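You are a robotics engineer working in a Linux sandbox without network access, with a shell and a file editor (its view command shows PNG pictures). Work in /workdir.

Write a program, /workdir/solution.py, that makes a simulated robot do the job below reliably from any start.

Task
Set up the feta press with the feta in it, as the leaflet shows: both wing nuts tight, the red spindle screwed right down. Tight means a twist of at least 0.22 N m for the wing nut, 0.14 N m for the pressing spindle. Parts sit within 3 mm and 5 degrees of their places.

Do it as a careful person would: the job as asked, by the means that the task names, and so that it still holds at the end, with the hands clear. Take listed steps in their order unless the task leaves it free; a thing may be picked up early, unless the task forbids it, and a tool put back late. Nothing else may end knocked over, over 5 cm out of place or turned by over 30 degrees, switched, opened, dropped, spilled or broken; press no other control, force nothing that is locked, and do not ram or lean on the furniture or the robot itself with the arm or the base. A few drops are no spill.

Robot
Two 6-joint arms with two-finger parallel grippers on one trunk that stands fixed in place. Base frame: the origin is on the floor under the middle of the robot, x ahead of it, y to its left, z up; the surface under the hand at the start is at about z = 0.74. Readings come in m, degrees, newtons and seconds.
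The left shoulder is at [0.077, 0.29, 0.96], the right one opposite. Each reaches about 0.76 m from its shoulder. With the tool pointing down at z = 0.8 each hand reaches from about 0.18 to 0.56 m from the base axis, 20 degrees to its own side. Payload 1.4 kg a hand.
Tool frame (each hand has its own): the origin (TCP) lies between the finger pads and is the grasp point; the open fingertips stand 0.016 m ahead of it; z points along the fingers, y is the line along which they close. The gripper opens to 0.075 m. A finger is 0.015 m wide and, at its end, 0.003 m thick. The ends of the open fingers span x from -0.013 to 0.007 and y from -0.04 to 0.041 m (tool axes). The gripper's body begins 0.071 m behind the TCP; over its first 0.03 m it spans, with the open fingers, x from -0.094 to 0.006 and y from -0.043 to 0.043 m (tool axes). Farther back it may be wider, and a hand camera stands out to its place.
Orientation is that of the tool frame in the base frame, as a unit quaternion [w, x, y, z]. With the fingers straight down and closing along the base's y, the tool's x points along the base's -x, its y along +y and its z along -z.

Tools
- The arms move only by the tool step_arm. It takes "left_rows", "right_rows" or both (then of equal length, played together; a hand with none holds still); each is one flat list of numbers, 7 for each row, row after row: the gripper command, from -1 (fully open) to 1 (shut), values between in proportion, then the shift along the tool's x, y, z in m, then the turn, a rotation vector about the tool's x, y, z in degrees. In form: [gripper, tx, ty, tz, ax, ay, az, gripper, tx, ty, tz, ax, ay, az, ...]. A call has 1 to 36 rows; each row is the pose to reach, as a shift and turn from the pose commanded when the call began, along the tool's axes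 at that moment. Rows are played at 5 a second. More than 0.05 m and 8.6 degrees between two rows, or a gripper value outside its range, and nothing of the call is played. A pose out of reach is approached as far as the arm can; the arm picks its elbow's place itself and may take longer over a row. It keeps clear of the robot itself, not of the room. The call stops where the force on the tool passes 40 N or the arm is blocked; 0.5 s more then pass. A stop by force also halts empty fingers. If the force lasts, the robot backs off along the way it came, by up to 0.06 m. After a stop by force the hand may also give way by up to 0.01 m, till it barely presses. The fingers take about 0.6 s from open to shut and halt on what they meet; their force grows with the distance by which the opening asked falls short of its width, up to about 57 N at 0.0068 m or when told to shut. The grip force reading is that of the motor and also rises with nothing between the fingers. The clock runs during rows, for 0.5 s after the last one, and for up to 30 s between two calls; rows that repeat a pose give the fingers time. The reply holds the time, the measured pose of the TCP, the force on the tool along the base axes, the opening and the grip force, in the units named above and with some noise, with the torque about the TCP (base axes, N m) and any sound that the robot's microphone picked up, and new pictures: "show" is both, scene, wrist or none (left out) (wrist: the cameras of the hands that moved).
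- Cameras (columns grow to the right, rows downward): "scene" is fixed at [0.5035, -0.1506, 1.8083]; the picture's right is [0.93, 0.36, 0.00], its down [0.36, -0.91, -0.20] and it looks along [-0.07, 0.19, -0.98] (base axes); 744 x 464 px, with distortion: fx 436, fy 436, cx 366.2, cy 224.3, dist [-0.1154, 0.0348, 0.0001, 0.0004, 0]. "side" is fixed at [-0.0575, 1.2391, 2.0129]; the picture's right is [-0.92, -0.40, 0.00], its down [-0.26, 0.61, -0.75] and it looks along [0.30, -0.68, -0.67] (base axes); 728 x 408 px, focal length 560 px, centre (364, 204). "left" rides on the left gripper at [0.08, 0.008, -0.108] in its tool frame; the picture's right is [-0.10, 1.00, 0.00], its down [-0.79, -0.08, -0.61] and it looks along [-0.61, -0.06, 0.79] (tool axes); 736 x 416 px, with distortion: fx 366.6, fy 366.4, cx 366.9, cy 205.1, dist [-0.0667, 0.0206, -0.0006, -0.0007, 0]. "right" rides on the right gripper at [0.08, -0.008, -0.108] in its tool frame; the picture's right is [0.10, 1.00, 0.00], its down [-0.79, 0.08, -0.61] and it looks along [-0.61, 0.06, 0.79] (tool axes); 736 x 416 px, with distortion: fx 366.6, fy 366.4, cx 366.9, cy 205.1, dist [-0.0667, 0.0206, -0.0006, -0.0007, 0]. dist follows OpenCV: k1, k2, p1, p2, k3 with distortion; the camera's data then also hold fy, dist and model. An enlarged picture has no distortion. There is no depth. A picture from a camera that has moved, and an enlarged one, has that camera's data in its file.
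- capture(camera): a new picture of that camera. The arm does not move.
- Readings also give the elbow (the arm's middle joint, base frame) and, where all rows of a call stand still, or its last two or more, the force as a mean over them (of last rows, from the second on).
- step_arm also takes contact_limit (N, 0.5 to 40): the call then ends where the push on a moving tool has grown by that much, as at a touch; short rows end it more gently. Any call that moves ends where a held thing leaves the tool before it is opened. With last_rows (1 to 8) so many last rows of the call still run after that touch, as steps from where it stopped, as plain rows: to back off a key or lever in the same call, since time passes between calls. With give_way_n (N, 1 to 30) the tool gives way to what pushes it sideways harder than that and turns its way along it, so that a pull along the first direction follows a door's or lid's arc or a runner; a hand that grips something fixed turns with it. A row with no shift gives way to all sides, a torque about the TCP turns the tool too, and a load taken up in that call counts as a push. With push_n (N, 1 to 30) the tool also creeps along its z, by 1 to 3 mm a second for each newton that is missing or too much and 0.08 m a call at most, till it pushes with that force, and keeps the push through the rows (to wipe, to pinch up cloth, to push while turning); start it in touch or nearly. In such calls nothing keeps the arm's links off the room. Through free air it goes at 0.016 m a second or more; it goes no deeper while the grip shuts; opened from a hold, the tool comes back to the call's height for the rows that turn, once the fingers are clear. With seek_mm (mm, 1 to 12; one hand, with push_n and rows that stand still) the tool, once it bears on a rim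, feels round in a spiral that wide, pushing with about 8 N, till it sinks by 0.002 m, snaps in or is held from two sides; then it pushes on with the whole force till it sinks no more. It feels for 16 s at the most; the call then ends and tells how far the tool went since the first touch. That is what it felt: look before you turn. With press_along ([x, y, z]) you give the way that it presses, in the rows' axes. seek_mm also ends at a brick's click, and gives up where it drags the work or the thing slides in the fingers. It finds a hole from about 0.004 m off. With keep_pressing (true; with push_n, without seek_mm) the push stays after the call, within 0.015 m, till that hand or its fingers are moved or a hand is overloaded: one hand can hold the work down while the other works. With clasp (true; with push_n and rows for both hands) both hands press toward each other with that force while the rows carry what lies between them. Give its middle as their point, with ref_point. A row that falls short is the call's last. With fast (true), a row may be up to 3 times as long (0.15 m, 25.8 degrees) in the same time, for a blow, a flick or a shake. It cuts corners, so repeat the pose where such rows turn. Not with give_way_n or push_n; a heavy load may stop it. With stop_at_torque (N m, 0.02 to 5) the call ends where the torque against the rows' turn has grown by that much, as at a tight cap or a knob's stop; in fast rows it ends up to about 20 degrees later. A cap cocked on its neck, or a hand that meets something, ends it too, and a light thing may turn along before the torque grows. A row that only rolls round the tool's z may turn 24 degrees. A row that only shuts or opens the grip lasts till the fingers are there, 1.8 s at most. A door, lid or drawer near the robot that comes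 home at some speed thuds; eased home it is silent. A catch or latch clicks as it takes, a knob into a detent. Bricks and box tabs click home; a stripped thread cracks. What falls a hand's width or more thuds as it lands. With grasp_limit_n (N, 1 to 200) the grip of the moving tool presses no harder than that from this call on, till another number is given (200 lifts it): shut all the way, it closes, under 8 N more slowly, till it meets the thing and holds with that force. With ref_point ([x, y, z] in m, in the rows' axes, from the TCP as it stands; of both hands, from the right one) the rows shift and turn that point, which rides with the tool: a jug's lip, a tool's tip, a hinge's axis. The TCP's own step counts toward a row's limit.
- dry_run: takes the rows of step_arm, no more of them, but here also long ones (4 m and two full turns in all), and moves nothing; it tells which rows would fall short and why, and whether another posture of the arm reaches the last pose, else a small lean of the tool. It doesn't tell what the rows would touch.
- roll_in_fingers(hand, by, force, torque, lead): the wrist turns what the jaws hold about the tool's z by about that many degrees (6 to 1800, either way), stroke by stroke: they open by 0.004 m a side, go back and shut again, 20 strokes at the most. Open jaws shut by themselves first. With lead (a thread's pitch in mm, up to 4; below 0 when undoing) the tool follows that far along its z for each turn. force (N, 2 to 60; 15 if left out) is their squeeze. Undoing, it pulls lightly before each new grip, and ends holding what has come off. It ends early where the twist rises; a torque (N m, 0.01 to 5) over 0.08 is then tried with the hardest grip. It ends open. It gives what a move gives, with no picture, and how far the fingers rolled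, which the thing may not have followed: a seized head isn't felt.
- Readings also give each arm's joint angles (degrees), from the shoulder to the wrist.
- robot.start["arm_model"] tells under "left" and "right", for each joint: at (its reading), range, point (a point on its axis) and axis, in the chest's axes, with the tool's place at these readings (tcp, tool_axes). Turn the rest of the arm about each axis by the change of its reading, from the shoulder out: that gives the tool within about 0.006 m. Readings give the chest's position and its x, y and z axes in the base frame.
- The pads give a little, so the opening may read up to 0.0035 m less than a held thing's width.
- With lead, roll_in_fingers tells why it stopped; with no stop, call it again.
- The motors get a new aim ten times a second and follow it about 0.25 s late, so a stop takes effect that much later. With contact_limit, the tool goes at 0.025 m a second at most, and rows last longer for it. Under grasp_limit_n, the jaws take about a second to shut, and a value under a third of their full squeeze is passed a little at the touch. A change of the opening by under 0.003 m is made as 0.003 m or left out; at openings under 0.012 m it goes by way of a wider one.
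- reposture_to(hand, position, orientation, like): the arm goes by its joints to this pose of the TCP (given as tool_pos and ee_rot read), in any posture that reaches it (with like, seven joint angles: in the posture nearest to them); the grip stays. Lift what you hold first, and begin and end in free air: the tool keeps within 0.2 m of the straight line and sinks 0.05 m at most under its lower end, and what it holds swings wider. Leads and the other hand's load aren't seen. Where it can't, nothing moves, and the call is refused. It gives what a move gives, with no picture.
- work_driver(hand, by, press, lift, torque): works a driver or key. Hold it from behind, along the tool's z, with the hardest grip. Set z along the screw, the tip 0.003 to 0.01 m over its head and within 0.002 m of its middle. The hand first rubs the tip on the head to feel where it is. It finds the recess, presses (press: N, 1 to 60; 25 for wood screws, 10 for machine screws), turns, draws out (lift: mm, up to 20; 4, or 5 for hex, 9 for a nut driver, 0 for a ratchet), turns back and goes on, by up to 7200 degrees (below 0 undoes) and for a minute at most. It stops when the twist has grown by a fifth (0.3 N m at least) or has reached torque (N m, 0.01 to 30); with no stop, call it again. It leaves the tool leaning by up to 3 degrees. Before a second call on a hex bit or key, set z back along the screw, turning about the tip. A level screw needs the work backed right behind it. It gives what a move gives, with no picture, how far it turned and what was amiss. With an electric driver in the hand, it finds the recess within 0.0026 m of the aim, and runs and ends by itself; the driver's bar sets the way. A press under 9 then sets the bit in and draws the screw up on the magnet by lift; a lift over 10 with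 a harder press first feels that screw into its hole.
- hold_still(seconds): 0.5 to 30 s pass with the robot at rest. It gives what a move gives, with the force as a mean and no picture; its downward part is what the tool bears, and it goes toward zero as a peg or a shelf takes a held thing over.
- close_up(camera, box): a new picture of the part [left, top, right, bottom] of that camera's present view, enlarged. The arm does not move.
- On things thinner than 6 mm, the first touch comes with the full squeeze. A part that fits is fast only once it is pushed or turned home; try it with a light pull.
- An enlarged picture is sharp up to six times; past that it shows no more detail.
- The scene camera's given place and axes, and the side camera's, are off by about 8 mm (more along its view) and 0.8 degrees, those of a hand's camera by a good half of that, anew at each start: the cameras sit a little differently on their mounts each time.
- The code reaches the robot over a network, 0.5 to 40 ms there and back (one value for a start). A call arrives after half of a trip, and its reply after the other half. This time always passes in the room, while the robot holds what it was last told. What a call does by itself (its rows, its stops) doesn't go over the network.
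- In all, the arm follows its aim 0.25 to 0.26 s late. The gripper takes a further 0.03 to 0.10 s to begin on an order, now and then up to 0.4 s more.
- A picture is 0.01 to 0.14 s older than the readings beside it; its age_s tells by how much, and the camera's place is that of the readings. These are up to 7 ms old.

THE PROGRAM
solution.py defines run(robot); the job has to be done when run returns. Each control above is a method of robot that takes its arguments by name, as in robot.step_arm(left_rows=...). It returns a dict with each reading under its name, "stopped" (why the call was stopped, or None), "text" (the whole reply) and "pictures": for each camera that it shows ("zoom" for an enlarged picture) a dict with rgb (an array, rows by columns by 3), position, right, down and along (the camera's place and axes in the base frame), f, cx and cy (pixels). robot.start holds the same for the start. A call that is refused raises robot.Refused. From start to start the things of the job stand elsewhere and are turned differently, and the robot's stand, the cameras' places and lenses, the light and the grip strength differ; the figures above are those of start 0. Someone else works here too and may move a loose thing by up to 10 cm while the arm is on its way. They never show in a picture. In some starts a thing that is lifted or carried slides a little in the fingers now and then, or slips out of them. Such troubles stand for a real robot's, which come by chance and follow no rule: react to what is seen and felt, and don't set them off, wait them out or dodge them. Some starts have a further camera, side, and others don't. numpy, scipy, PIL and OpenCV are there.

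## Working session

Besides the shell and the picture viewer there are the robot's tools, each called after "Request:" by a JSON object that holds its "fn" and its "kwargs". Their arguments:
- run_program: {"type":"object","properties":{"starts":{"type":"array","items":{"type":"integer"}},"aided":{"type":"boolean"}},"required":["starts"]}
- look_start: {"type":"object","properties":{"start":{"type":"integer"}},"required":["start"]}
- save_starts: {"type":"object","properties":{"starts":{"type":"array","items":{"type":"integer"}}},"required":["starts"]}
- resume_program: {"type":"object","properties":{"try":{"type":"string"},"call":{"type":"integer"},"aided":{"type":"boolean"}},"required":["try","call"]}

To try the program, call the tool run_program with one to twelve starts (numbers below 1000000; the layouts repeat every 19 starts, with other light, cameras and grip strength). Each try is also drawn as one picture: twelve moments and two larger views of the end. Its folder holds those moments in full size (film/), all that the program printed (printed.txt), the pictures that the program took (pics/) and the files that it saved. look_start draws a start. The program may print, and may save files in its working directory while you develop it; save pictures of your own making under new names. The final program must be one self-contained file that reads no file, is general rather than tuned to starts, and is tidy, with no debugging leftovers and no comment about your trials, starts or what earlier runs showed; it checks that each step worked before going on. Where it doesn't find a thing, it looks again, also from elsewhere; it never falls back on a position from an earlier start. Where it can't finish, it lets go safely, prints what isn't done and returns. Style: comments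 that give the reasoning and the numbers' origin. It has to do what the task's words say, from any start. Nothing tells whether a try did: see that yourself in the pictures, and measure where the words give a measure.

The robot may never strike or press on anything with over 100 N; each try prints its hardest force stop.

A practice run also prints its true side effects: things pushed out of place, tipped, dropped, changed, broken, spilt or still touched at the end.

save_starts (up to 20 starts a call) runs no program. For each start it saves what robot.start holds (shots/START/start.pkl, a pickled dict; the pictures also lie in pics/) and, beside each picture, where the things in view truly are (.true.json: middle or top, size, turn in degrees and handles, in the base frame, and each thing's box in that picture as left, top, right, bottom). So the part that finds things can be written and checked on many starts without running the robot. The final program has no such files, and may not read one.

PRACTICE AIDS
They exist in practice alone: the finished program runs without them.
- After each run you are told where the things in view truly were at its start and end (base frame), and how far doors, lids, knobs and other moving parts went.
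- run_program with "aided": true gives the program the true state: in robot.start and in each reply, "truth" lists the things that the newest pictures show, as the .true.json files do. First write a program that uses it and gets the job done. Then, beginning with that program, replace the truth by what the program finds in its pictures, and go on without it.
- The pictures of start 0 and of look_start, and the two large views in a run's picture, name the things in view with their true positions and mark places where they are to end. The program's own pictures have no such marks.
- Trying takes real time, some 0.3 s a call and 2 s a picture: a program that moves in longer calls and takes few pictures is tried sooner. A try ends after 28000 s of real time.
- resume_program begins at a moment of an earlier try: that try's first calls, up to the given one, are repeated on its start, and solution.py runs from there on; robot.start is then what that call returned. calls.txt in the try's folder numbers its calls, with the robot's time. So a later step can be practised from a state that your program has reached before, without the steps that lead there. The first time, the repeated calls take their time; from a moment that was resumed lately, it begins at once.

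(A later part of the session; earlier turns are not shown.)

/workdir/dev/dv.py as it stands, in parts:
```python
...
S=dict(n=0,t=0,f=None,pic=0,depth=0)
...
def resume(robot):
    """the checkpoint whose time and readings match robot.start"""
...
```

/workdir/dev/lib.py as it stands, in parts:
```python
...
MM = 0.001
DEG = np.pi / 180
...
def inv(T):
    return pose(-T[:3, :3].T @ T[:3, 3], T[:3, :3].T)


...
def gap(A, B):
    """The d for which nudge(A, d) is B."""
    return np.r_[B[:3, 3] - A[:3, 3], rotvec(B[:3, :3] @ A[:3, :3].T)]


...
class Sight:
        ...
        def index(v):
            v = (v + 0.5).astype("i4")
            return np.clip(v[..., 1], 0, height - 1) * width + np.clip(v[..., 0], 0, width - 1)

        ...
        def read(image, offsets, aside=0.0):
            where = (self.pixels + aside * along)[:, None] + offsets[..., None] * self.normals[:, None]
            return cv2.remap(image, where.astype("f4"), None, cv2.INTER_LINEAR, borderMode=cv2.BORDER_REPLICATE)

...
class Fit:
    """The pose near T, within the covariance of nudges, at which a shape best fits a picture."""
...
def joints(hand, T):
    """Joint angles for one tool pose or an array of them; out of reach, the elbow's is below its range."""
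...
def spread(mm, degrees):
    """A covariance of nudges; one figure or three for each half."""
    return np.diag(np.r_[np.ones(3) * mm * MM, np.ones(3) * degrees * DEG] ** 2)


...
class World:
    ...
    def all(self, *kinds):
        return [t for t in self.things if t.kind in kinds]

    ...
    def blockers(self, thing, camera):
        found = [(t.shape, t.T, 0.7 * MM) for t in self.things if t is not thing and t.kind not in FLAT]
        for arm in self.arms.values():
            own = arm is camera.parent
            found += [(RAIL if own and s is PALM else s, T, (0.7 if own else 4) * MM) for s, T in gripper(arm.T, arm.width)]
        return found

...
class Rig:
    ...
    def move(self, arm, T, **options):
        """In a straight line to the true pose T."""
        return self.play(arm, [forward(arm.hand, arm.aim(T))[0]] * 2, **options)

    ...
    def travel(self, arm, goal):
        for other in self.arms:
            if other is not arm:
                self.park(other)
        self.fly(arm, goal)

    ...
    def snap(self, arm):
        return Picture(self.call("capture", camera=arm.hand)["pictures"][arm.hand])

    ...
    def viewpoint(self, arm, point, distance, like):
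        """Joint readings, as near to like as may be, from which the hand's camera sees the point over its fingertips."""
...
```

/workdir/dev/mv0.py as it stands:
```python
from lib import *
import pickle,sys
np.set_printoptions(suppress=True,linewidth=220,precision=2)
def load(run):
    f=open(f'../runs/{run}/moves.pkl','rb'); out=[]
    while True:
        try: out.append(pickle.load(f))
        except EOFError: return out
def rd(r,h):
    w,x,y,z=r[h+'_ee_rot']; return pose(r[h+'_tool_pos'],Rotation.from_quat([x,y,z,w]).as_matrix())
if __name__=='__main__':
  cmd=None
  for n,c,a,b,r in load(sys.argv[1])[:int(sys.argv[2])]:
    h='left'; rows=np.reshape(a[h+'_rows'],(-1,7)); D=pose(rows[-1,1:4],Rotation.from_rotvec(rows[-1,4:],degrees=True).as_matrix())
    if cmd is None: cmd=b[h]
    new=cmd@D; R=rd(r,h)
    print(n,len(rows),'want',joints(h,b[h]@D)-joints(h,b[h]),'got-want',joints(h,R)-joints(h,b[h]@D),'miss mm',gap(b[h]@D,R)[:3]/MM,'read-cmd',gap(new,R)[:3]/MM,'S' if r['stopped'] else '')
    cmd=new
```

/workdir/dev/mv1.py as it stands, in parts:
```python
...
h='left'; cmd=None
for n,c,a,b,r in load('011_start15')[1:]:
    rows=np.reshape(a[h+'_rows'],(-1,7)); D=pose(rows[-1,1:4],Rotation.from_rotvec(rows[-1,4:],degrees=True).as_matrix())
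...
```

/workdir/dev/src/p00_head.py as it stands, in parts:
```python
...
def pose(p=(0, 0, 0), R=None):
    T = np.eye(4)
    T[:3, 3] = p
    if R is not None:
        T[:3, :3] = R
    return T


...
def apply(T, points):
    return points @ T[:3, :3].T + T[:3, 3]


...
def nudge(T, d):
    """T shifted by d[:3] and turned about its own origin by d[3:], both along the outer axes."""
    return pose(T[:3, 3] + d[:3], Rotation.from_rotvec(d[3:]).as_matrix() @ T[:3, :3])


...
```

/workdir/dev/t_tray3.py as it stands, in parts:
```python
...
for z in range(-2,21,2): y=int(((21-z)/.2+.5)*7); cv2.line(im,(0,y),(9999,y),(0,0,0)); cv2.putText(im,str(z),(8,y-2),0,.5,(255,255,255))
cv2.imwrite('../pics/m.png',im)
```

```bash
cd /workdir/dev; cat > mv2.py <<'E'
from mv0 import *
h='left'; cmd=None; D_=[]
for n,c,a,b,r in load('011_start15')[1:]:
    rows=np.reshape(a[h+'_rows'],(-1,7)); D=pose(rows[-1,1:4],Rotation.from_rotvec(rows[-1,4:],degrees=True).as_matrix())
    R=rd(r,h); w=gap(b[h],b[h]@D); big=np.linalg.norm(w[:3])>0.05
    old=cmd; cmd=R if big else cmd@D
    if big: seg=len(D_); D_.append([]); continue
    if np.linalg.norm(w)<1e-6: continue
    D_[-1].append((joints(h,cmd)-joints(h,old),joints(h,R)-joints(h,cmd),np.array(r['left_joint angles']),R,cmd))
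import matplotlib; matplotlib.use('Agg'); import matplotlib.pyplot as plt
f,ax=plt.subplots(2,6,figsize=(18,6))
for i,seg in enumerate(D_):
    dq=np.array([s[0] for s in seg]); e=np.array([s[1] for s in seg])
    print(np.array([s[2]-joints(h,s[3]) for s in seg])[:4])
    for j in range(6): ax[i,j].plot(np.clip(dq[:,j],-2,2),e[:,j]-e[:,j].mean(),'.'); ax[i,j].grid()
plt.tight_layout(); plt.savefig('../pics/m.png',dpi=80)
E
python3 mv2.py
```

```text
Traceback (most recent call last):
  File "/workdir/dev/mv2.py", line 10, in <module>
    import matplotlib; matplotlib.use('Agg'); import matplotlib.pyplot as plt
    ^^^^^^^^^^^^^^^^^
ModuleNotFoundError: No module named 'matplotlib'
```

```bash
cd /workdir/dev; cat > plot.py <<'E'
import numpy as np,cv2
def panel(series,xr=None,yr=None,size=(260,200),title='',line=False):
    im=np.full((size[1],size[0],3),255,'u1'); allx=np.concatenate([s[0] for s in series]); ally=np.concatenate([s[1] for s in series])
    xr=xr or (allx.min(),allx.max()+1e-9); yr=yr or (ally.min(),ally.max()+1e-9)
    px=lambda x,y:(int(8+(x-xr[0])/(xr[1]-xr[0])*(size[0]-16)),int(size[1]-8-(y-yr[0])/(yr[1]-yr[0])*(size[1]-16)))
    cv2.line(im,px(xr[0],0),px(xr[1],0),(200,200,200)); cv2.line(im,px(0,yr[0]),px(0,yr[1]),(200,200,200))
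    for (x,y),c in zip(series,[(200,0,0),(0,0,220),(0,150,0),(0,140,220),(150,0,150),(100,100,100)]*9):
        P=[px(a,b) for a,b in zip(x,y)]
        for p in P: cv2.circle(im,p,2,c,-1)
        if line: cv2.polylines(im,[np.array(P)],False,c)
    cv2.putText(im,'%s x%.3g..%.3g y%.3g..%.3g'%(title,*xr,*yr),(2,11),0,0.36,(0,0,0)); cv2.rectangle(im,(0,0),(size[0]-1,size[1]-1),(0,0,0)); return im
def save(grid,name='/workdir/pics/m.png'): cv2.imwrite(name,np.vstack([np.hstack(r) for r in grid]))
E
python3 - <<'E'
s=open('mv2.py').read(); s=s[:s.index('import matplotlib')]+'''
from plot import *
G=[]
for i,seg in enumerate(D_):
    dq=np.array([s[0] for s in seg]); e=np.array([s[1] for s in seg])
    print(np.array([s[2]-joints(h,s[3]) for s in seg])[:4] if len(seg[0][2])==6 else seg[0][2])
    G.append([panel([(np.clip(dq[:,j],-2,2),e[:,j]-e[:,j].mean())],(-2,2),(-1,1),title=str(j)) for j in range(6)])
save(G)
'''; open('mv2.py','w').write(s)
E
python3 mv2.py
```

```text
[ 18.9  48.7   0.   55.9  65.7  93.6 -30. ]
[ 20.3  11.3   0.  106.3  54.4  80.3  41. ]
```

View /workdir/pics/m.png

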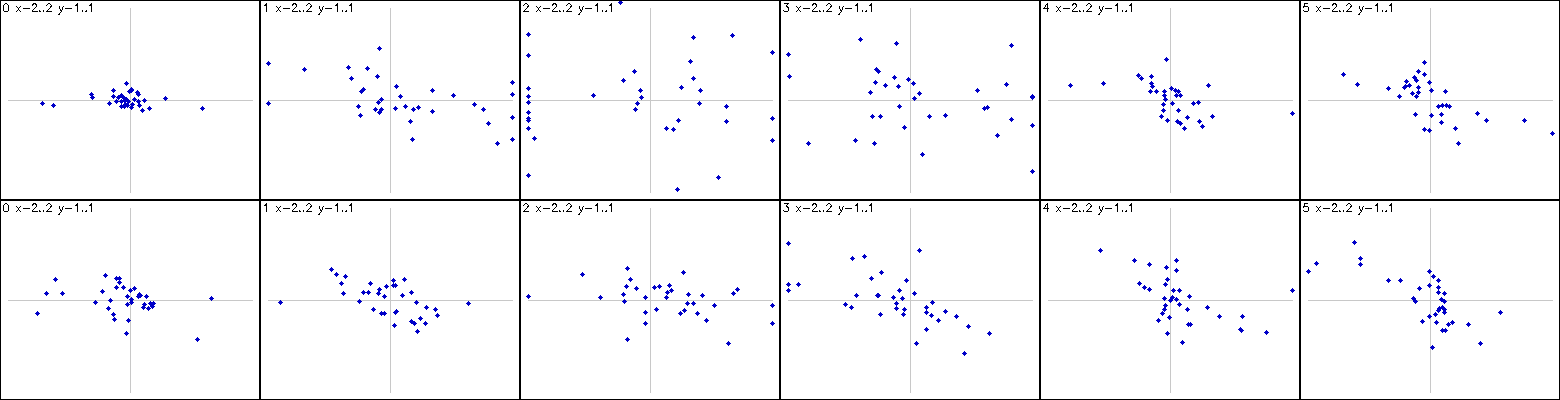

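```bash
cd /workdir; cat > solution.py <<'E'
import sys; sys.path.insert(0,'/workdir/dev')
from dv import *
def run(robot):
    R,name=resume(robot); w=R.world; S['ov']=0
    a=w.arms['left']; base=w.all('base')[0]; rng=np.random.default_rng(1); out=[]
    for roll,dist in((-20,0.24),(50,0.22)):
        R.travel(a,R.viewpoint(a,apply(base.T,30*MM*Z),dist,np.array([0,0,0,55,0,roll]))); T0=a.T
        for i in range(26):
            d=np.r_[rng.normal(size=3)*MM*(12,12,6),rng.normal(size=3)*DEG*0.4]*(1 if i<18 else 2)
            d[2]=abs(d[2])
            R.move(a,nudge(T0,d)); p=R.snap(a)
            f=Fit(p,a.camera.T,base.shape,base.T,spread(3,2),w.blockers(base,a.camera))
            out.append(dict(q=a.q,read=a.read,seen=inv(a.camera.T)@f.T,sup=f.support,mount=a.camera.local,err=a.errors.copy(),j=S['last']['left_joint angles'],F=S['last']['left_wrist_force'],M=S['last']['left_torque'],n=S['n']))
    pickle.dump(out,open('out.pkl','wb'))
E
```

```text
(no output)
```

Request:
{"fn": "resume_program", "kwargs": {"try": "008_start2", "call": 21, "aided": true}}

```text
start 2: the program crashed; ended at 59 s after 4 calls; force stops 0; side effects: none; picture: runs/012_start2/film.png
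truly, at the start (base frame, m): press base middle [0.417, 0.095, 0.807], turned 14.0 degrees; drip tray middle [0.536, 0.306, 0.761], turned -89.0 degrees; drain plate middle [0.414, 0.303, 0.766], turned -89.0 degrees; cheese mould middle [0.275, 0.266, 0.779], turned 76.0 degrees; feta block middle [0.426, -0.098, 0.772], turned -89.0 degrees; pressing plate middle [0.268, -0.068, 0.767], turned 6.0 degrees; cross bar middle [0.511, -0.147, 0.769], turned -89.0 degrees; spacer tube middle [0.371, 0.433, 0.795], turned -89.0 degrees; spacer tube middle [0.471, 0.434, 0.795], turned -89.0 degrees; wing nut middle [0.352, -0.219, 0.763], turned -89.0 degrees; wing nut middle [0.296, -0.24, 0.76], turned 168.0 degrees; pressing spindle middle [0.407, -0.258, 0.773], turned 141.0 degrees; green prep board middle [0.391, -0.148, 0.757], turned -89.0 degrees; white prep board middle [0.423, 0.339, 0.753], turned -89.0 degrees; feta press leaflet middle [0.734, 0.063, 0.873], turned -82.0 degrees; red lead middle [0.556, -0.41, 0.743]
truly, at the end (base frame, m): press base middle [0.417, 0.095, 0.807], turned 14.0 degrees; drip tray middle [0.536, 0.306, 0.761], turned -89.0 degrees; drain plate middle [0.414, 0.303, 0.766], turned -89.0 degrees; cheese mould middle [0.275, 0.266, 0.779], turned 76.0 degrees; feta block middle [0.426, -0.098, 0.772], turned -89.0 degrees; pressing plate middle [0.268, -0.068, 0.767], turned 6.0 degrees; cross bar middle [0.511, -0.147, 0.769], turned -89.0 degrees; spacer tube middle [0.371, 0.433, 0.795], turned -89.0 degrees; spacer tube middle [0.471, 0.434, 0.795], turned -89.0 degrees; wing nut middle [0.352, -0.219, 0.763], turned -89.0 degrees; wing nut middle [0.296, -0.24, 0.76], turned 168.0 degrees; pressing spindle middle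 [0.407, -0.258, 0.773], turned 141.0 degrees; white prep board middle [0.423, 0.339, 0.753], turned -89.0 degrees; green prep board middle [0.391, -0.148, 0.757], turned -89.0 degrees; feta press leaflet middle [0.734, 0.063, 0.873], turned -82.0 degrees
Traceback (most recent call last):
  File "solution.py", line 13, in run
    out.append(dict(q=a.q,read=a.read,seen=inv(a.camera.T)@f.T,sup=f.support,mount=a.camera.local,err=a.errors.copy(),j=S['last']['left_joint angles'],F=S['last']['left_wrist_force'],M=S['last']['left_torque'],n=S['n']))
                                                                                                                        ~~~~~~~~~^^^^^^^^^^^^^^^^^^^^^
KeyError: 'left_joint angles'
```

```bash
cd /workdir; ls; ls dev dev/src runs; wc -l dev/src/*.py dev/dv.py solution.py
```

```text
dev
pics
runs
shots
solution.py
start0
dev:
__pycache__
ba0.py
ba1.pkl
ba1.py
col0.pkl
col0.py
dv.py
err0.py
err1.py
err2.py
err3.py
fin0.pkl
fin0.py
lay0.py
lg
lib.py
lib0.py
mk.sh
mod0.py
mont.py
mv0.py
mv1.py
mv2.py
plot.py
src
t_fit.py
t_scan.py
t_tray.py
t_tray2.py
t_tray3.py
tru.py
x0.py

dev/src:
p00_head.py
p10_shape.py
p20_parts.py
p30_picture.py
p40_world.py
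p50_survey.py
p60_plan.py
p70_rig.py
p80_handle.py

runs:
001_start0
003_start0
004_start0
004_start4
005_start0
006_start0
007_start0
007_start12
007_start14
007_start17
007_start18
007_start2
007_start5
007_start7
008_start15
008_start17
008_start2
008_start8
009_start8
010_start15
010_start8
011_start15
012_start2
   79 dev/src/p00_head.py
  131 dev/src/p10_shape.py
   94 dev/src/p20_parts.py
  232 dev/src/p30_picture.py
  246 dev/src/p40_world.py
  104 dev/src/p50_survey.py
  209 dev/src/p60_plan.py
  237 dev/src/p70_rig.py
  131 dev/src/p80_handle.py
   96 dev/dv.py
   14 solution.py
 1573 total
```

```bash
cd /workdir; cat dev/src/p00*.py dev/src/p10*.py dev/src/p20*.py
```

```text
"""Sets up the feta press as its leaflet shows."""
import functools
import itertools

import cv2
import numpy as np
from scipy.spatial import ConvexHull
from scipy.spatial.transform import Rotation

MM = 0.001
DEG = np.pi / 180
HANDS = ("left", "right")
X, Y, Z = np.eye(3)


# --------------------------------------------------------------------------------------
# Poses
# --------------------------------------------------------------------------------------
def rot(axis, degrees):
    return Rotation.from_rotvec(np.asarray(axis, float) * degrees * DEG).as_matrix()


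def pose(p=(0, 0, 0), R=None):
    T = np.eye(4)
    T[:3, 3] = p
    if R is not None:
        T[:3, :3] = R
    return T


def inv(T):
    return pose(-T[:3, :3].T @ T[:3, 3], T[:3, :3].T)


def apply(T, points):
    return points @ T[:3, :3].T + T[:3, 3]


def unit(v):
    return v / np.maximum(np.linalg.norm(v, axis=-1, keepdims=True), 1e-12)


def rotvec(R):
    return Rotation.from_matrix(R).as_rotvec()


def nudge(T, d):
    """T shifted by d[:3] and turned about its own origin by d[3:], both along the outer axes."""
    return pose(T[:3, 3] + d[:3], Rotation.from_rotvec(d[3:]).as_matrix() @ T[:3, :3])


def gap(A, B):
    """The d for which nudge(A, d) is B."""
    return np.r_[B[:3, 3] - A[:3, 3], rotvec(B[:3, :3] @ A[:3, :3].T)]


def shifted(T, by):
    return pose(T[:3, 3] + by, T[:3, :3])


def yaw_of(T):
    return np.arctan2(T[1, 0], T[0, 0]) / DEG


def angle_between(a, b):
    return np.arccos(np.clip(np.dot(unit(a), unit(b)), -1, 1)) / DEG


def wrap(degrees, period=360.0):
    return (degrees + period / 2) % period - period / 2


def skew(v):
    return np.array([[0, -v[2], v[1]], [v[2], 0, -v[0]], [-v[1], v[0], 0]])


DOWN = np.diag([-1.0, 1.0, -1.0])  # fingers down, closing along y, camera towards the robot


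# --------------------------------------------------------------------------------------
# Shapes: unions of convex pieces, with the edges that a camera can see on them
# --------------------------------------------------------------------------------------
def ring(r, z, at=(0, 0), n=24):
    a = np.arange(n) * 2 * np.pi / n
    return np.c_[at[0] + r * np.cos(a), at[1] + r * np.sin(a), np.full(n, float(z))]


def rect(hx, hy, z, r=0.0, at=(0, 0)):
    """Outline of a rectangle with half sides hx, hy and corners of radius r."""
    turns = np.linspace(0, 90, 5) if r else [45.0]
    return np.array([[at[0] + sx * (hx - r) + r * np.cos((90 * k + a) * DEG),
                      at[1] + sy * (hy - r) + r * np.sin((90 * k + a) * DEG), z]
                     for k, (sx, sy) in enumerate([(1, 1), (-1, 1), (-1, -1), (1, -1)]) for a in turns])


def block(x, y, z):
    return np.array(list(itertools.product(x, y, z)), float)


def cylinder(r, z0, z1, at=(0, 0), top=None, n=24):
    return np.vstack([ring(r, z0, at, n), ring(top or r, z1, at, n)])


def soft_block(hx, hy, z0, z1, r):
    """A block with all edges rounded to radius r."""
    return np.vstack([rect(hx - r + r * s, hy - r + r * s, z, max(r * s, 0.05))
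                      for s, c in [(0.38, 0.92), (0.71, 0.71), (0.92, 0.38), (1.0, 0.0)]
                      for z in (z0 + r - r * c, z1 - r + r * c)] +
                     [rect(hx - r, hy - r, z, 0.05) for z in (z0, z1)])


def both_ways(points):
    return [points, points * [-1, -1, 1]]


class Shape:
    """pieces: (corner points in mm, colour) for each convex piece; marks: closed outlines in mm on
    upward faces (holes, slots, inlays); step: the spacing of the samples along edges, in mm."""

    def __init__(self, pieces, marks=(), step=3.0):
        self.corners = [p * MM for p, _ in pieces]
        self.colours = [c for _, c in pieces]
        self.colour = next(c for c in self.colours if c)
        self.step = step * MM
        hulls = [ConvexHull(p) for p in self.corners]
        self.planes = [np.unique(np.round(h.equations, 7), axis=0) for h in hulls]
        self.middles = np.array([(p.max(0) + p.min(0)) / 2 for p in self.corners])
        self.radii = np.array([np.linalg.norm(p - m, axis=1).max() for p, m in zip(self.corners, self.middles)])
        self.points = np.vstack([h.points[h.vertices] for h in hulls])
        self.middle = (self.points.max(0) + self.points.min(0)) / 2
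        self.radius = np.linalg.norm(self.points - self.middle, axis=1).max()
        self._sample_edges(hulls, marks, step * MM)
        self._sample_faces(hulls, 1.5 * step * MM)
        cloud = np.vstack([self.points, self.at, self.skin])  # thinned out, to check clearances with
        self.cloud = cloud[np.unique(np.round(cloud / max(1.2 * self.step, 3 * MM)), axis=0, return_index=True)[1]]

    def _sample_edges(self, hulls, marks, step):
        rows = []

        def add(a, b, n1, n2, piece, carry):
            """Samples along a..b; carry hands the unused length on, so short facets aren't oversampled."""
            length = np.linalg.norm(b - a)
            n = int((length + carry) / step)
            for k in range(n):
                rows.append(np.r_[a + (b - a) * (k + 0.5) / n, (b - a) / length, n1, n2, piece])
            return length + carry - n * step

        for piece, h in enumerate(hulls):
            carry = step / 2
            for i, (corners, beside) in enumerate(zip(h.simplices, h.neighbors)):
                for k, j in enumerate(beside):
                    n1, n2 = h.equations[i, :3], h.equations[j, :3]
                    if j > i and n1 @ n2 < 0.9999:
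                        a, b = h.points[np.delete(corners, k)]
                        carry = add(a, b, n1, n2, piece, carry)
        rows = np.array(rows)
        # A seam between two pieces is no edge: round a true one, less than half the space is solid.
        side = np.cross(rows[:, 3:6], rows[:, 6:9])
        solid = sum(self.depth(rows[:, :3] + 0.2 * MM * (np.cos(a) * rows[:, 6:9] + np.sin(a) * side)) > 0
                    for a in (np.arange(36) + 0.5) * 10 * DEG)
        rows = list(rows[solid < 18])
        for outline in marks:
            carry = step / 2
            for a, b in zip(outline * MM, np.roll(outline, -1, 0) * MM):
                carry = add(a, b, Z, Z, -1, carry)
        rows = np.array(rows)
        self.at, self.along, self.n1, self.n2 = rows[:, :3], rows[:, 3:6], rows[:, 6:9], rows[:, 9:12]
        self.piece = rows[:, 12].astype(int)
        self.sharp = (np.sum(self.n1 * self.n2, 1) < np.cos(50 * DEG)) | (self.piece < 0)

    def _sample_faces(self, hulls, step):
        """Points spread over the outer surface, each with its normal and its piece."""
        rng = np.random.default_rng(0)
        rows = []
        for piece, h in enumerate(hulls):
            a, b, c = h.points[h.simplices].transpose(1, 0, 2)
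            area = np.linalg.norm(np.cross(b - a, c - a), axis=1) / 2
            n = int(area.sum() / step ** 2) + 4
            k = np.searchsorted(np.cumsum(area), (np.arange(n) + 0.5) / n * area.sum())
            w = rng.dirichlet([1, 1, 1], n)
            rows.append(np.c_[w[:, :1] * a[k] + w[:, 1:2] * b[k] + w[:, 2:] * c[k], h.equations[k, :3], np.full(n, piece)])
        rows = np.vstack(rows)
        rows = rows[self.depth(rows[:, :3] + 0.2 * MM * rows[:, 3:6]) < 0]
        self.skin, self.skin_normal = rows[:, :3], rows[:, 3:6]
        self.skin_tinted = np.array([c is not None for c in self.colours])[rows[:, 6].astype(int)]

    def depth(self, points):
        """How far each point lies inside the shape; below zero, about its distance outside."""
        return np.max([-(points @ e[:, :3].T + e[:, 3]).max(1) for e in self.planes], 0)

    def hides(self, eye, points, margin):
        """Which of the points the shape, grown by margin, hides from the eye (all in its own frame)."""
        hidden = np.zeros(len(points), bool)
        rays = points - eye
        length = np.linalg.norm(rays, axis=1)
        to = self.middles - eye
        ahead = rays @ to.T / length[:, None]
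        reach = self.radii + 2 * max(margin, 0)
        near = (np.sum(to ** 2, 1) - ahead ** 2 < reach ** 2) & (ahead - reach < length[:, None])
        for k in np.flatnonzero(near.any(0)):
            i = np.flatnonzero(near[:, k] & ~hidden)
            e = self.planes[k]
            slope = rays[i] @ e[:, :3].T
            t = (margin - e[:, 3] - e[:, :3] @ eye) / np.where(np.abs(slope) < 1e-12, 1e-12, slope)
            enter = np.where(slope <= -1e-12, t, 0).max(1)
            leave = np.where(slope > -1e-12, t, 1).min(1)
            hidden[i] = enter < np.minimum(leave, 1)
        return hidden




# --------------------------------------------------------------------------------------
# The parts, in mm as measured from pictures. Origin: middle of the underside; x: the long side.
# --------------------------------------------------------------------------------------
TABLE = 0.74
BOARD = 12 * MM
ROD_X, ROD_TOP = 88 * MM, 134 * MM


def base_shape():
    pins = [np.vstack([cylinder(3.8, 25, 27.2, (sx * x, sy * y), n=16), ring(1.4, 30.7, (sx * x, sy * y), 16)])
            for x, y in [(75, 30), (45, 52.5)] for sx in (1, -1) for sy in (1, -1)]
    return Shape([(soft_block(110, 62.5, 0, 25, 4), "wood")] +
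                 [(p, None) for p in both_ways(cylinder(3.95, 25, 134, (88, 0))) + pins], step=2.5)


def tray_shape():
    outer, inner = rect(69.7, 47.2, 0, 4.5), rect(67.6, 45.1, 0, 2.4)
    runs = [list(range(k, k + 5)) for k in range(0, 20, 5)] + [[k - 1, k] for k in range(0, 20, 5)]  # corners, then sides
    walls = [np.vstack([outer[run], inner[run]]) for run in runs]
    pieces = [np.vstack([outer, outer + 3 * Z])] + [np.vstack([w, w + 17.6 * Z]) for w in walls]
    return Shape([(p, "steel") for p in pieces], [rect(67, 44.5, 5.8, 2)])  # the floor's fillet gleams


def drain_shape():
    rail = [[x, y, z] for x in (-35, 35) for y, z in [(34, 6), (34, 8.3), (37, 12.7), (39.8, 12.7), (39.8, 6)]]
    tab = [[x, y, z] for y in (-14, 14) for x, z in [(56.6, 6), (56.6, 19.5), (59.6, 27.5), (64.5, 27.5), (64.5, 6)]]
    pieces = [block((-65, 65), (-42.7, 42.7), (0, 6))] + both_ways(np.array(rail)) + both_ways(np.array(tab))
    return Shape([(p, "blue") for p in pieces], [rect(1.4, 24, 6, at=(x, 0)) for x in range(-45, 50, 10)])


def mould_shape():
    walls = both_ways(block((-55.5, 55.5), (29.5, 33), (0, 55))) + both_ways(block((52, 55.5), (-33, 33), (0, 55)))
    return Shape([(p, "yellow") for p in walls])


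def nut_shape():
    wing = [[x, y, z] for y in (-1.8, 1.8) for x, z in [(7, 3), (11.7, 3), (20.8, 12.2), (20.8, 20.8), (15, 22.6), (7, 12.8)]]
    return Shape([(p, "brass") for p in [cylinder(8.5, 0, 13, n=32)] + both_ways(np.array(wing))], [ring(5.1, 13)], step=1.2)


def spindle_shape():
    knob = [cylinder(10, 40.6, 49.4), cylinder(18.3, 49.4, 63)] + [cylinder(6, 49.4, 63, p[:2], n=16) for p in ring(17.5, 0, n=6)]
    return Shape([(cylinder(5.4, 0, 40.6), None)] + [(p, "red") for p in knob], step=1.5)


SHAPES = {
    "base": base_shape(), "tray": tray_shape(), "drain": drain_shape(), "mould": mould_shape(),
    "feta": Shape([(soft_block(50.1, 27.5, 0, 40.3, 4.6), "cream")]),
    "plate": Shape([(block((-50.8, 50.8), (-28.3, 28.3), (0, 7.7)), "wood"), (cylinder(12.9, 7.7, 29.5), "wood")], [ring(9.1, 29.5)], 2),
    "tube": Shape([(cylinder(8.9, 0, 86, n=32), "black")], [ring(4.8, 86)], 2),
    "bar": Shape([(block((-105, 105), (-16, 16), (0, 13.8)), "brown")],
                 [ring(4.7, 13.8, (88, 0)), ring(4.7, 13.8, (-88, 0)), ring(12.1, 13.8), ring(6.5, 13.8)], 2),
    "nut": nut_shape(), "spindle": spindle_shape(),
    "holder": Shape([(cylinder(11, 0, 22, n=32), "white")], [ring(6, 22)], 2),
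    "green board": Shape([(block((-124.8, 124.8), (-164.8, 164.8), (0, 12)), "green")], step=7),
    "white board": Shape([(block((-124.8, 124.8), (-164.8, 164.8), (0, 12)), "white")], step=7),
    "leaflet": Shape([(np.array([[x, y, z] for y in (-210, 210) for x, z in [(-96, 0), (38, 265), (96, 0)]]), "white")], step=9),
    "cradle": Shape([(p, "white") for p in both_ways(block((43, 55), (-23, 23), (-10, 9)))], step=5),
    "peg": Shape([(cylinder(4.5, 0, 14, n=8), "white")]),
}
FLAT = ("green board", "white board", "cradle", "peg")  # these hide nothing

# A finger in the tool's axes, from its tip back: z, x of its two edges, y of its outer and inner face.
FINGER_SECTIONS = [(16, 5.3, -5.5, 2.6, 0), (10.7, 7.3, -10.4, 2.3, 0), (2, 7.2, -18.2, 3.7, 0), (-13.7, 7.5, -31.6, 6.35, 0.8),
                   (-26.6, 7.7, -43, 11.4, 1.5), (-45.1, 7.8, -61, 19.2, 2.9), (-56, 7.8, -100, 25, 2)]
OPEN = 0.075


def finger_pieces(side, width=0.0, bulk=0.0):
    """bulk: how much thicker than at its edge the finger is taken to be, as a share."""
    cuts = [np.array([[front, inner, z], [front, outer * (1 + bulk), z], [back, inner + 2 + bulk * outer, z], [back, inner, z]])
            for z, front, back, outer, inner in FINGER_SECTIONS]
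    return [((np.vstack(pair) + width / 2 / MM * Y) * [1, side, 1], "black") for pair in zip(cuts, cuts[1:])]


def jaws_shape(width):
    """Both fingers as their own camera sees them: only their outlines stand out."""
    shape = Shape(finger_pieces(1, width)[:-1] + finger_pieces(-1, width)[:-1], step=1.5)
    shape.sharp[:] = False
    return shape


FINGERS = {side: Shape(finger_pieces(side, bulk=0.2), step=9) for side in (1, -1)}
PALM = Shape([(block((-103, 8), (-50, 50), (-86, -56)), "black"), (block((-30, 8), (-66, 66), (-75, -55)), "black"),
              (cylinder(31, -215, -86, (-45, 0), n=12), "black"), (block((-20, 75), (-14, 14), (-133, -115)), "black"),
              (soft_block(19, 26, -143, -104, 12) + 88 * X, "black")], step=16)
RAIL = Shape([(block((-103, 8), (-66, 66), (-86, -55)), "black")], step=30)  # what of the palm its own camera sees


def gripper(T, width):
    """The gripper's shapes with their poses, for a tool pose and an opening."""
    return [(FINGERS[side], T @ pose(side * width / 2 * Y)) for side in (1, -1)] + [(PALM, T)]
```

```bash
cd /workdir; cat dev/src/p30*.py 
```

```text
# --------------------------------------------------------------------------------------
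# Pictures, and fitting a shape's pose to the edges and colours in one
# --------------------------------------------------------------------------------------
# Ranges of hue (degrees), saturation and brightness, wide enough for any of the cameras' casts.
COLOURS = {
    "blue": (198, 230, 0.25, 1, 0.1, 1), "red": (-12, 19, 0.38, 1, 0.1, 1), "brown": (8, 28, 0.2, 0.68, 0.1, 0.75),
    "wood": (26, 39, 0.24, 0.6, 0.3, 1), "yellow": (37, 56, 0.35, 1, 0.2, 1), "brass": (35, 75, 0.36, 1, 0.1, 1),
    "green": (90, 170, 0.14, 1, 0.2, 1), "black": (-60, 300, 0, 0.35, 0, 0.33), "cream": (28, 110, 0, 0.3, 0.4, 1),
    "white": (-60, 300, 0, 0.17, 0.45, 1), "steel": (-60, 300, 0, 0.22, 0.25, 1),
}
PALE = ("cream", "white", "steel")  # the table has these colours too, so they don't mark an outline
BINS = 8  # directions of edges


class Picture:
    def __init__(self, shot):
        self.rgb = shot["rgb"]
        self.told = pose(shot["position"], Rotation.from_matrix(np.c_[shot["right"], shot["down"], shot["along"]]).as_matrix())
        self.f = np.array([shot["f"], shot.get("fy", shot["f"])])
        self.centre = np.array([shot["cx"], shot["cy"]]) - 0.5  # counted from the first pixel's middle
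        self.dist = shot.get("dist")
        self.size = np.array(self.rgb.shape[1::-1])
        self.fine = cv2.GaussianBlur(self.rgb.astype("f4"), (0, 0), 0.8)
        self._maps = {}

    def project(self, points):
        """Pixels of points given in the camera's axes."""
        x = points[..., :2] / np.maximum(points[..., 2:], 1e-3)
        if self.dist is not None:
            r2 = np.minimum(x[..., :1] ** 2 + x[..., 1:] ** 2, 2.5)
            x = x * (1 + r2 * (self.dist[0] + r2 * self.dist[1])).astype(x.dtype)
        return x * self.f.astype(x.dtype) + self.centre.astype(x.dtype)

    def shows(self, points, border=4):
        u = self.project(points)
        return (points[..., 2] > 0.03) & (u > border).all(-1) & (u < self.size - 1 - border).all(-1)

    def tint(self, colour, stride=1):
        """How well each pixel fits the colour, 0 to 1, in a map with every stride-th pixel."""
        if (colour, stride) not in self._maps:
            if stride > 1:
                fit = cv2.GaussianBlur(self.tint(colour), (0, 0), stride / 1.5)[::stride, ::stride]
            else:
                if "hsv" not in self._maps:
                    hue, sat, val = cv2.split(cv2.cvtColor(self.fine / 255, cv2.COLOR_RGB2HSV))
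                    self._maps["hsv"] = np.where(hue > 300, hue - 360, hue), sat, val
                limits = np.reshape(COLOURS[colour], (3, 2)).tolist()
                beyond = [np.maximum(low - v, v - high) / soft for v, (low, high), soft in zip(self._maps["hsv"], limits, (4, 0.08, 0.08))]
                fit = np.clip(1 - np.maximum.reduce(beyond), 0, 1)
            self._maps[colour, stride] = np.ascontiguousarray(fit)
        return self._maps[colour, stride]

    def edges(self, stride):
        """For each direction, how clear an edge lies within about a stride of each stride-th pixel."""
        if stride not in self._maps:
            if 0 not in self._maps:
                gx, gy = cv2.Sobel(self.fine, -1, 1, 0, scale=1 / 8), cv2.Sobel(self.fine, -1, 0, 1, scale=1 / 8)
                xx, yy, xy = (cv2.blur(cv2.transform(a * b, np.ones((1, 3))), (3, 3)) for a, b in [(gx, gx), (gy, gy), (gx, gy)])
                power = np.hypot(xx - yy, 2 * xy) + 1e-6
                clear, cos, sin = power / (power + 12), (xx - yy) / power, 2 * xy / power
                self._maps[0] = [clear * np.clip((cos * float(np.cos(a)) + sin * float(np.sin(a)) - 0.55) / 0.35, 0, 1)
                                 for a in np.arange(BINS) * 2 * np.pi / BINS]
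            reach = np.ones((stride // 2 * 2 + 1,) * 2, "u1")
            self._maps[stride] = np.array([cv2.GaussianBlur(cv2.dilate(m, reach)[::stride, ::stride], (0, 0), 0.8) for m in self._maps[0]])
        return self._maps[stride]


class Sight:
    """What a camera at C would see of a shape at T. blockers: (shape, pose, margin) of what may hide it."""

    def __init__(self, picture, C, shape, T, blockers=()):
        self.picture, self.C, self.shape = picture, C, shape
        eye = apply(inv(T), C[:3, 3])
        towards = unit(eye - shape.at)
        facing1, facing2 = np.sum(towards * shape.n1, 1), np.sum(towards * shape.n2, 1)
        outline = (facing1 > 0) != (facing2 > 0)
        edge = np.flatnonzero(outline | shape.sharp & (facing1 > 0.05) & (facing2 > 0.05))
        skin = np.flatnonzero((np.sum(unit(eye - shape.skin) * shape.skin_normal, 1) > 0.3) & shape.skin_tinted)
        skin = skin[::len(skin) // 150 + 1]
        points = np.vstack([shape.at[edge], shape.skin[skin]])
        seen = ~shape.hides(eye, points, -0.15 * MM)
        whole = seen[:len(edge)].sum()
        seen &= picture.shows(apply(inv(C) @ T, points))
        # What a thing rests on must not hide its foot, so the rays end a little short.
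        short = apply(T, points + 4 * MM * unit(eye - points))
        for other, at, margin in blockers:
            back = inv(at)
            seen[seen] = ~other.hides(apply(back, C[:3, 3]), apply(back, short[seen]), margin)
        self.edge, self.skin = edge[seen[:len(edge)]], skin[seen[len(edge):]]
        self.outline = outline[self.edge] & (np.array(shape.colours, object)[shape.piece[self.edge]] == shape.colour)
        self.share = len(self.edge) / max(whole, 1)
        if len(self.edge):
            self.place(T)

    def place(self, T):
        """Pixels and outward normals of the edge samples, and how a nudge of T moves them."""
        self.T, shape, C, i = T, self.shape, self.C, self.edge
        points = apply(inv(C) @ T, shape.at[i])
        self.pixels = self.picture.project(points)
        slide = (self.picture.project(points[:, None] + 1e-5 * C[:3, :3]) - self.pixels[:, None]) / 1e-5
        arms = shape.at[i] @ T[:3, :3].T
        self.moves = np.concatenate([slide, np.cross(arms[:, :, None], slide, axis=1)], 1)
        along = unit(np.einsum("nk,nkj->nj", shape.along[i] @ T[:3, :3].T, slide))
        normals = np.c_[-along[:, 1], along[:, 0]]
        out = np.einsum("nk,nkj,nj->n", (shape.n1[i] + shape.n2[i]) @ T[:3, :3].T, slide, normals)
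        self.normals = normals * np.where(out < 0, -1, 1)[:, None]

    def rate(self, nudges, stride, most=120):
        """A quick score, about 0 to 1, for each of many nudges of the pose."""
        picture, shape, T = self.picture, self.shape, self.T
        k = np.arange(0, len(self.edge), len(self.edge) // most + 1)
        skin = self.skin[::len(self.skin) // (most // 3) + 1]
        local = np.vstack([shape.at[self.edge[k]], shape.skin[skin]]).astype("f4")
        turns = self.C[:3, :3].T @ Rotation.from_rotvec(nudges[:, 3:]).as_matrix() @ T[:3, :3]
        shifts = (T[:3, 3] + nudges[:, :3] - self.C[:3, 3]) @ self.C[:3, :3]
        u = picture.project(local @ turns.transpose(0, 2, 1).astype("f4") + shifts[:, None].astype("f4")) / stride
        edges = picture.edges(stride)
        height, width = edges.shape[1:]

        def index(v):
            v = (v + 0.5).astype("i4")
            return np.clip(v[..., 1], 0, height - 1) * width + np.clip(v[..., 0], 0, width - 1)

        normals = self.normals[k]
        bins = np.round(np.arctan2(normals[:, 1], normals[:, 0]) / np.pi * BINS).astype("i4") % BINS
        score = edges.take(index(u[:, :len(k)]) + bins * (height * width)).mean(1)
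        tint = picture.tint(shape.colour, stride)
        if len(skin):
            score += 0.5 * tint.take(index(u[:, len(k):])).mean(1)
        rim = np.flatnonzero(self.outline[k])
        if len(rim) and shape.colour not in PALE:
            score -= 0.3 * tint.take(index(u[:, rim] + (1 + 2 / stride) * normals[rim].astype("f4"))).mean(1)
        return score / 1.5

    def peaks(self, reach):
        """The clearest edges within reach pixels across each sample: their offsets and their weights."""
        steps = np.arange(-reach - 2, reach + 3)
        along = self.normals[:, ::-1] * [1, -1]

        def read(image, offsets, aside=0.0):
            where = (self.pixels + aside * along)[:, None] + offsets[..., None] * self.normals[:, None]
            return cv2.remap(image, where.astype("f4"), None, cv2.INTER_LINEAR, borderMode=cv2.BORDER_REPLICATE)

        profile = sum(read(self.picture.fine, steps, aside) for aside in (-1.5, 0, 1.5)) / 3
        slope = np.linalg.norm(profile[:, 2:] - profile[:, :-2], axis=2) / 2
        before, at, after = slope[:, :-2], slope[:, 1:-1], slope[:, 2:]
        offsets = steps[2:-2] + np.clip(0.5 * (before - after) / np.minimum(before - 2 * at + after, -1e-6), -1, 1)
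        weights = np.where((at > before) & (at >= after), at ** 2 / (at ** 2 + 12), 0)
        if self.shape.colour not in PALE:  # an outline has the thing's colour on its inner side
            inside = read(self.picture.tint(self.shape.colour), offsets - 2)
            weights = weights * np.where(self.outline[:, None], 0.35 + 0.65 * inside, 1)
        return offsets, weights

    def tinted(self):
        """The share of the visible surface that has the thing's colour."""
        if not len(self.skin):
            return 1.0
        u = self.picture.project(apply(inv(self.C) @ self.T, self.shape.skin[self.skin]))
        u = np.clip(np.round(u).astype(int), 0, self.picture.size - 1)
        return float(self.picture.tint(self.shape.colour)[u[:, 1], u[:, 0]].mean())


def match(offsets, weights, spread):
    """For each sample, the offset of the edge that probably is its own, and how probably it has one."""
    w = weights * np.exp(-0.5 * np.minimum((offsets / spread) ** 2, 50))
    w = w / (w.sum(1, keepdims=True) + 0.15)
    sure = w.sum(1)
    return (w * offsets).sum(1) / (sure + 1e-9), sure


def search(sight, cov, keep=3):
    """The few best-scoring nudges within the covariance: random trials that close in on their best."""
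    rng = np.random.default_rng(0)
    root = np.linalg.cholesky(cov)
    moves = np.einsum("nkj,kl->njl", sight.moves, root).reshape(-1, 6)
    power, axes = np.linalg.eigh(moves.T @ moves / len(sight.edge))
    pixels, root = np.sqrt(np.maximum(power, 1e-6)), root @ axes  # pixels per sigma along each axis
    if pixels.max() < 1.5:
        return np.zeros((1, 6))
    stride = 2 ** int(np.clip(np.round(np.log2(pixels.max() / 4)), 1, 4))
    trials = rng.normal(size=(2500, 6)) * 1.4 * np.minimum(pixels / stride, 1)
    while True:
        score = sight.rate(trials @ root.T, stride) - 0.004 * np.sum(trials ** 2, 1)
        best = []
        for _ in range(keep if stride <= 2 else 8):
            best.append(trials[score.argmax()])
            score[np.linalg.norm((trials - best[-1]) * pixels, axis=1) < 2 * stride] = -9
        best = np.array(best)
        if stride <= 2:
            break
        trials = np.repeat(best, 200, 0) + rng.normal(size=(1600, 6)) * np.minimum(0.5 * stride / pixels, 0.7)
        stride //= 2
    for spread in (1.5, 0.8):
        trials = best[:, None] + rng.normal(size=(keep, 200, 6)) * np.minimum(spread / pixels, 0.6)
        score = sight.rate(trials.reshape(-1, 6) @ root.T, 2).reshape(keep, -1) - 0.004 * np.sum(trials ** 2, 2)
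        best = trials[np.arange(keep), score.argmax(1)]
    return best[score.max(1) > score.max() - 0.08] @ root.T


class Fit:
    """The pose near T, within the covariance of nudges, at which a shape best fits a picture."""

    def __init__(self, picture, C, shape, T, cov, blockers=()):
        self.T, self.score, self.support, self.tint, self.sight = T, -9.0, 0.0, 0.0, Sight(picture, C, shape, T, blockers)
        self.in_view = len(self.sight.edge) >= 20 and self.sight.share > 0.1
        if not self.in_view:
            return
        prior = np.linalg.inv(cov)
        for d in search(self.sight, cov):
            for spreads in [(3, 2), (1.5, 1), (1, 0.8)]:
                sight = Sight(picture, C, shape, nudge(T, d), blockers)
                if len(sight.edge) < 15:
                    break
                offsets, weights = sight.peaks(int(2 * spreads[0]) + 1)
                J, step = np.einsum("nkj,nj->nk", sight.moves, sight.normals), np.zeros(6)
                # Samples less than 8 pixels apart share their errors.
                worth = min(1.0, np.median(np.linalg.norm(sight.moves[:, :3], axis=(1, 2))) * shape.step / 11)
                for spread in np.repeat(spreads, 3):
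                    miss, sure = match(offsets - (J @ step)[:, None], weights, spread)
                    w = sure * worth / spread ** 2
                    info = J.T @ (J * w[:, None])
                    step = step + np.linalg.solve(info + prior, J.T @ (w * miss) - prior @ (d + step))
                d = gap(T, nudge(sight.T, step))
            else:
                sight.place(nudge(T, d))
                support, tint, surprise = float(sure.mean()), sight.tinted(), float(d @ prior @ d)
                score = support + 0.4 * tint - 0.003 * surprise
                if score > self.score:
                    self.T, self.d, self.info, self.sight = sight.T, d, info, sight
                    self.score, self.support, self.tint, self.surprise = score, support, tint, surprise
```

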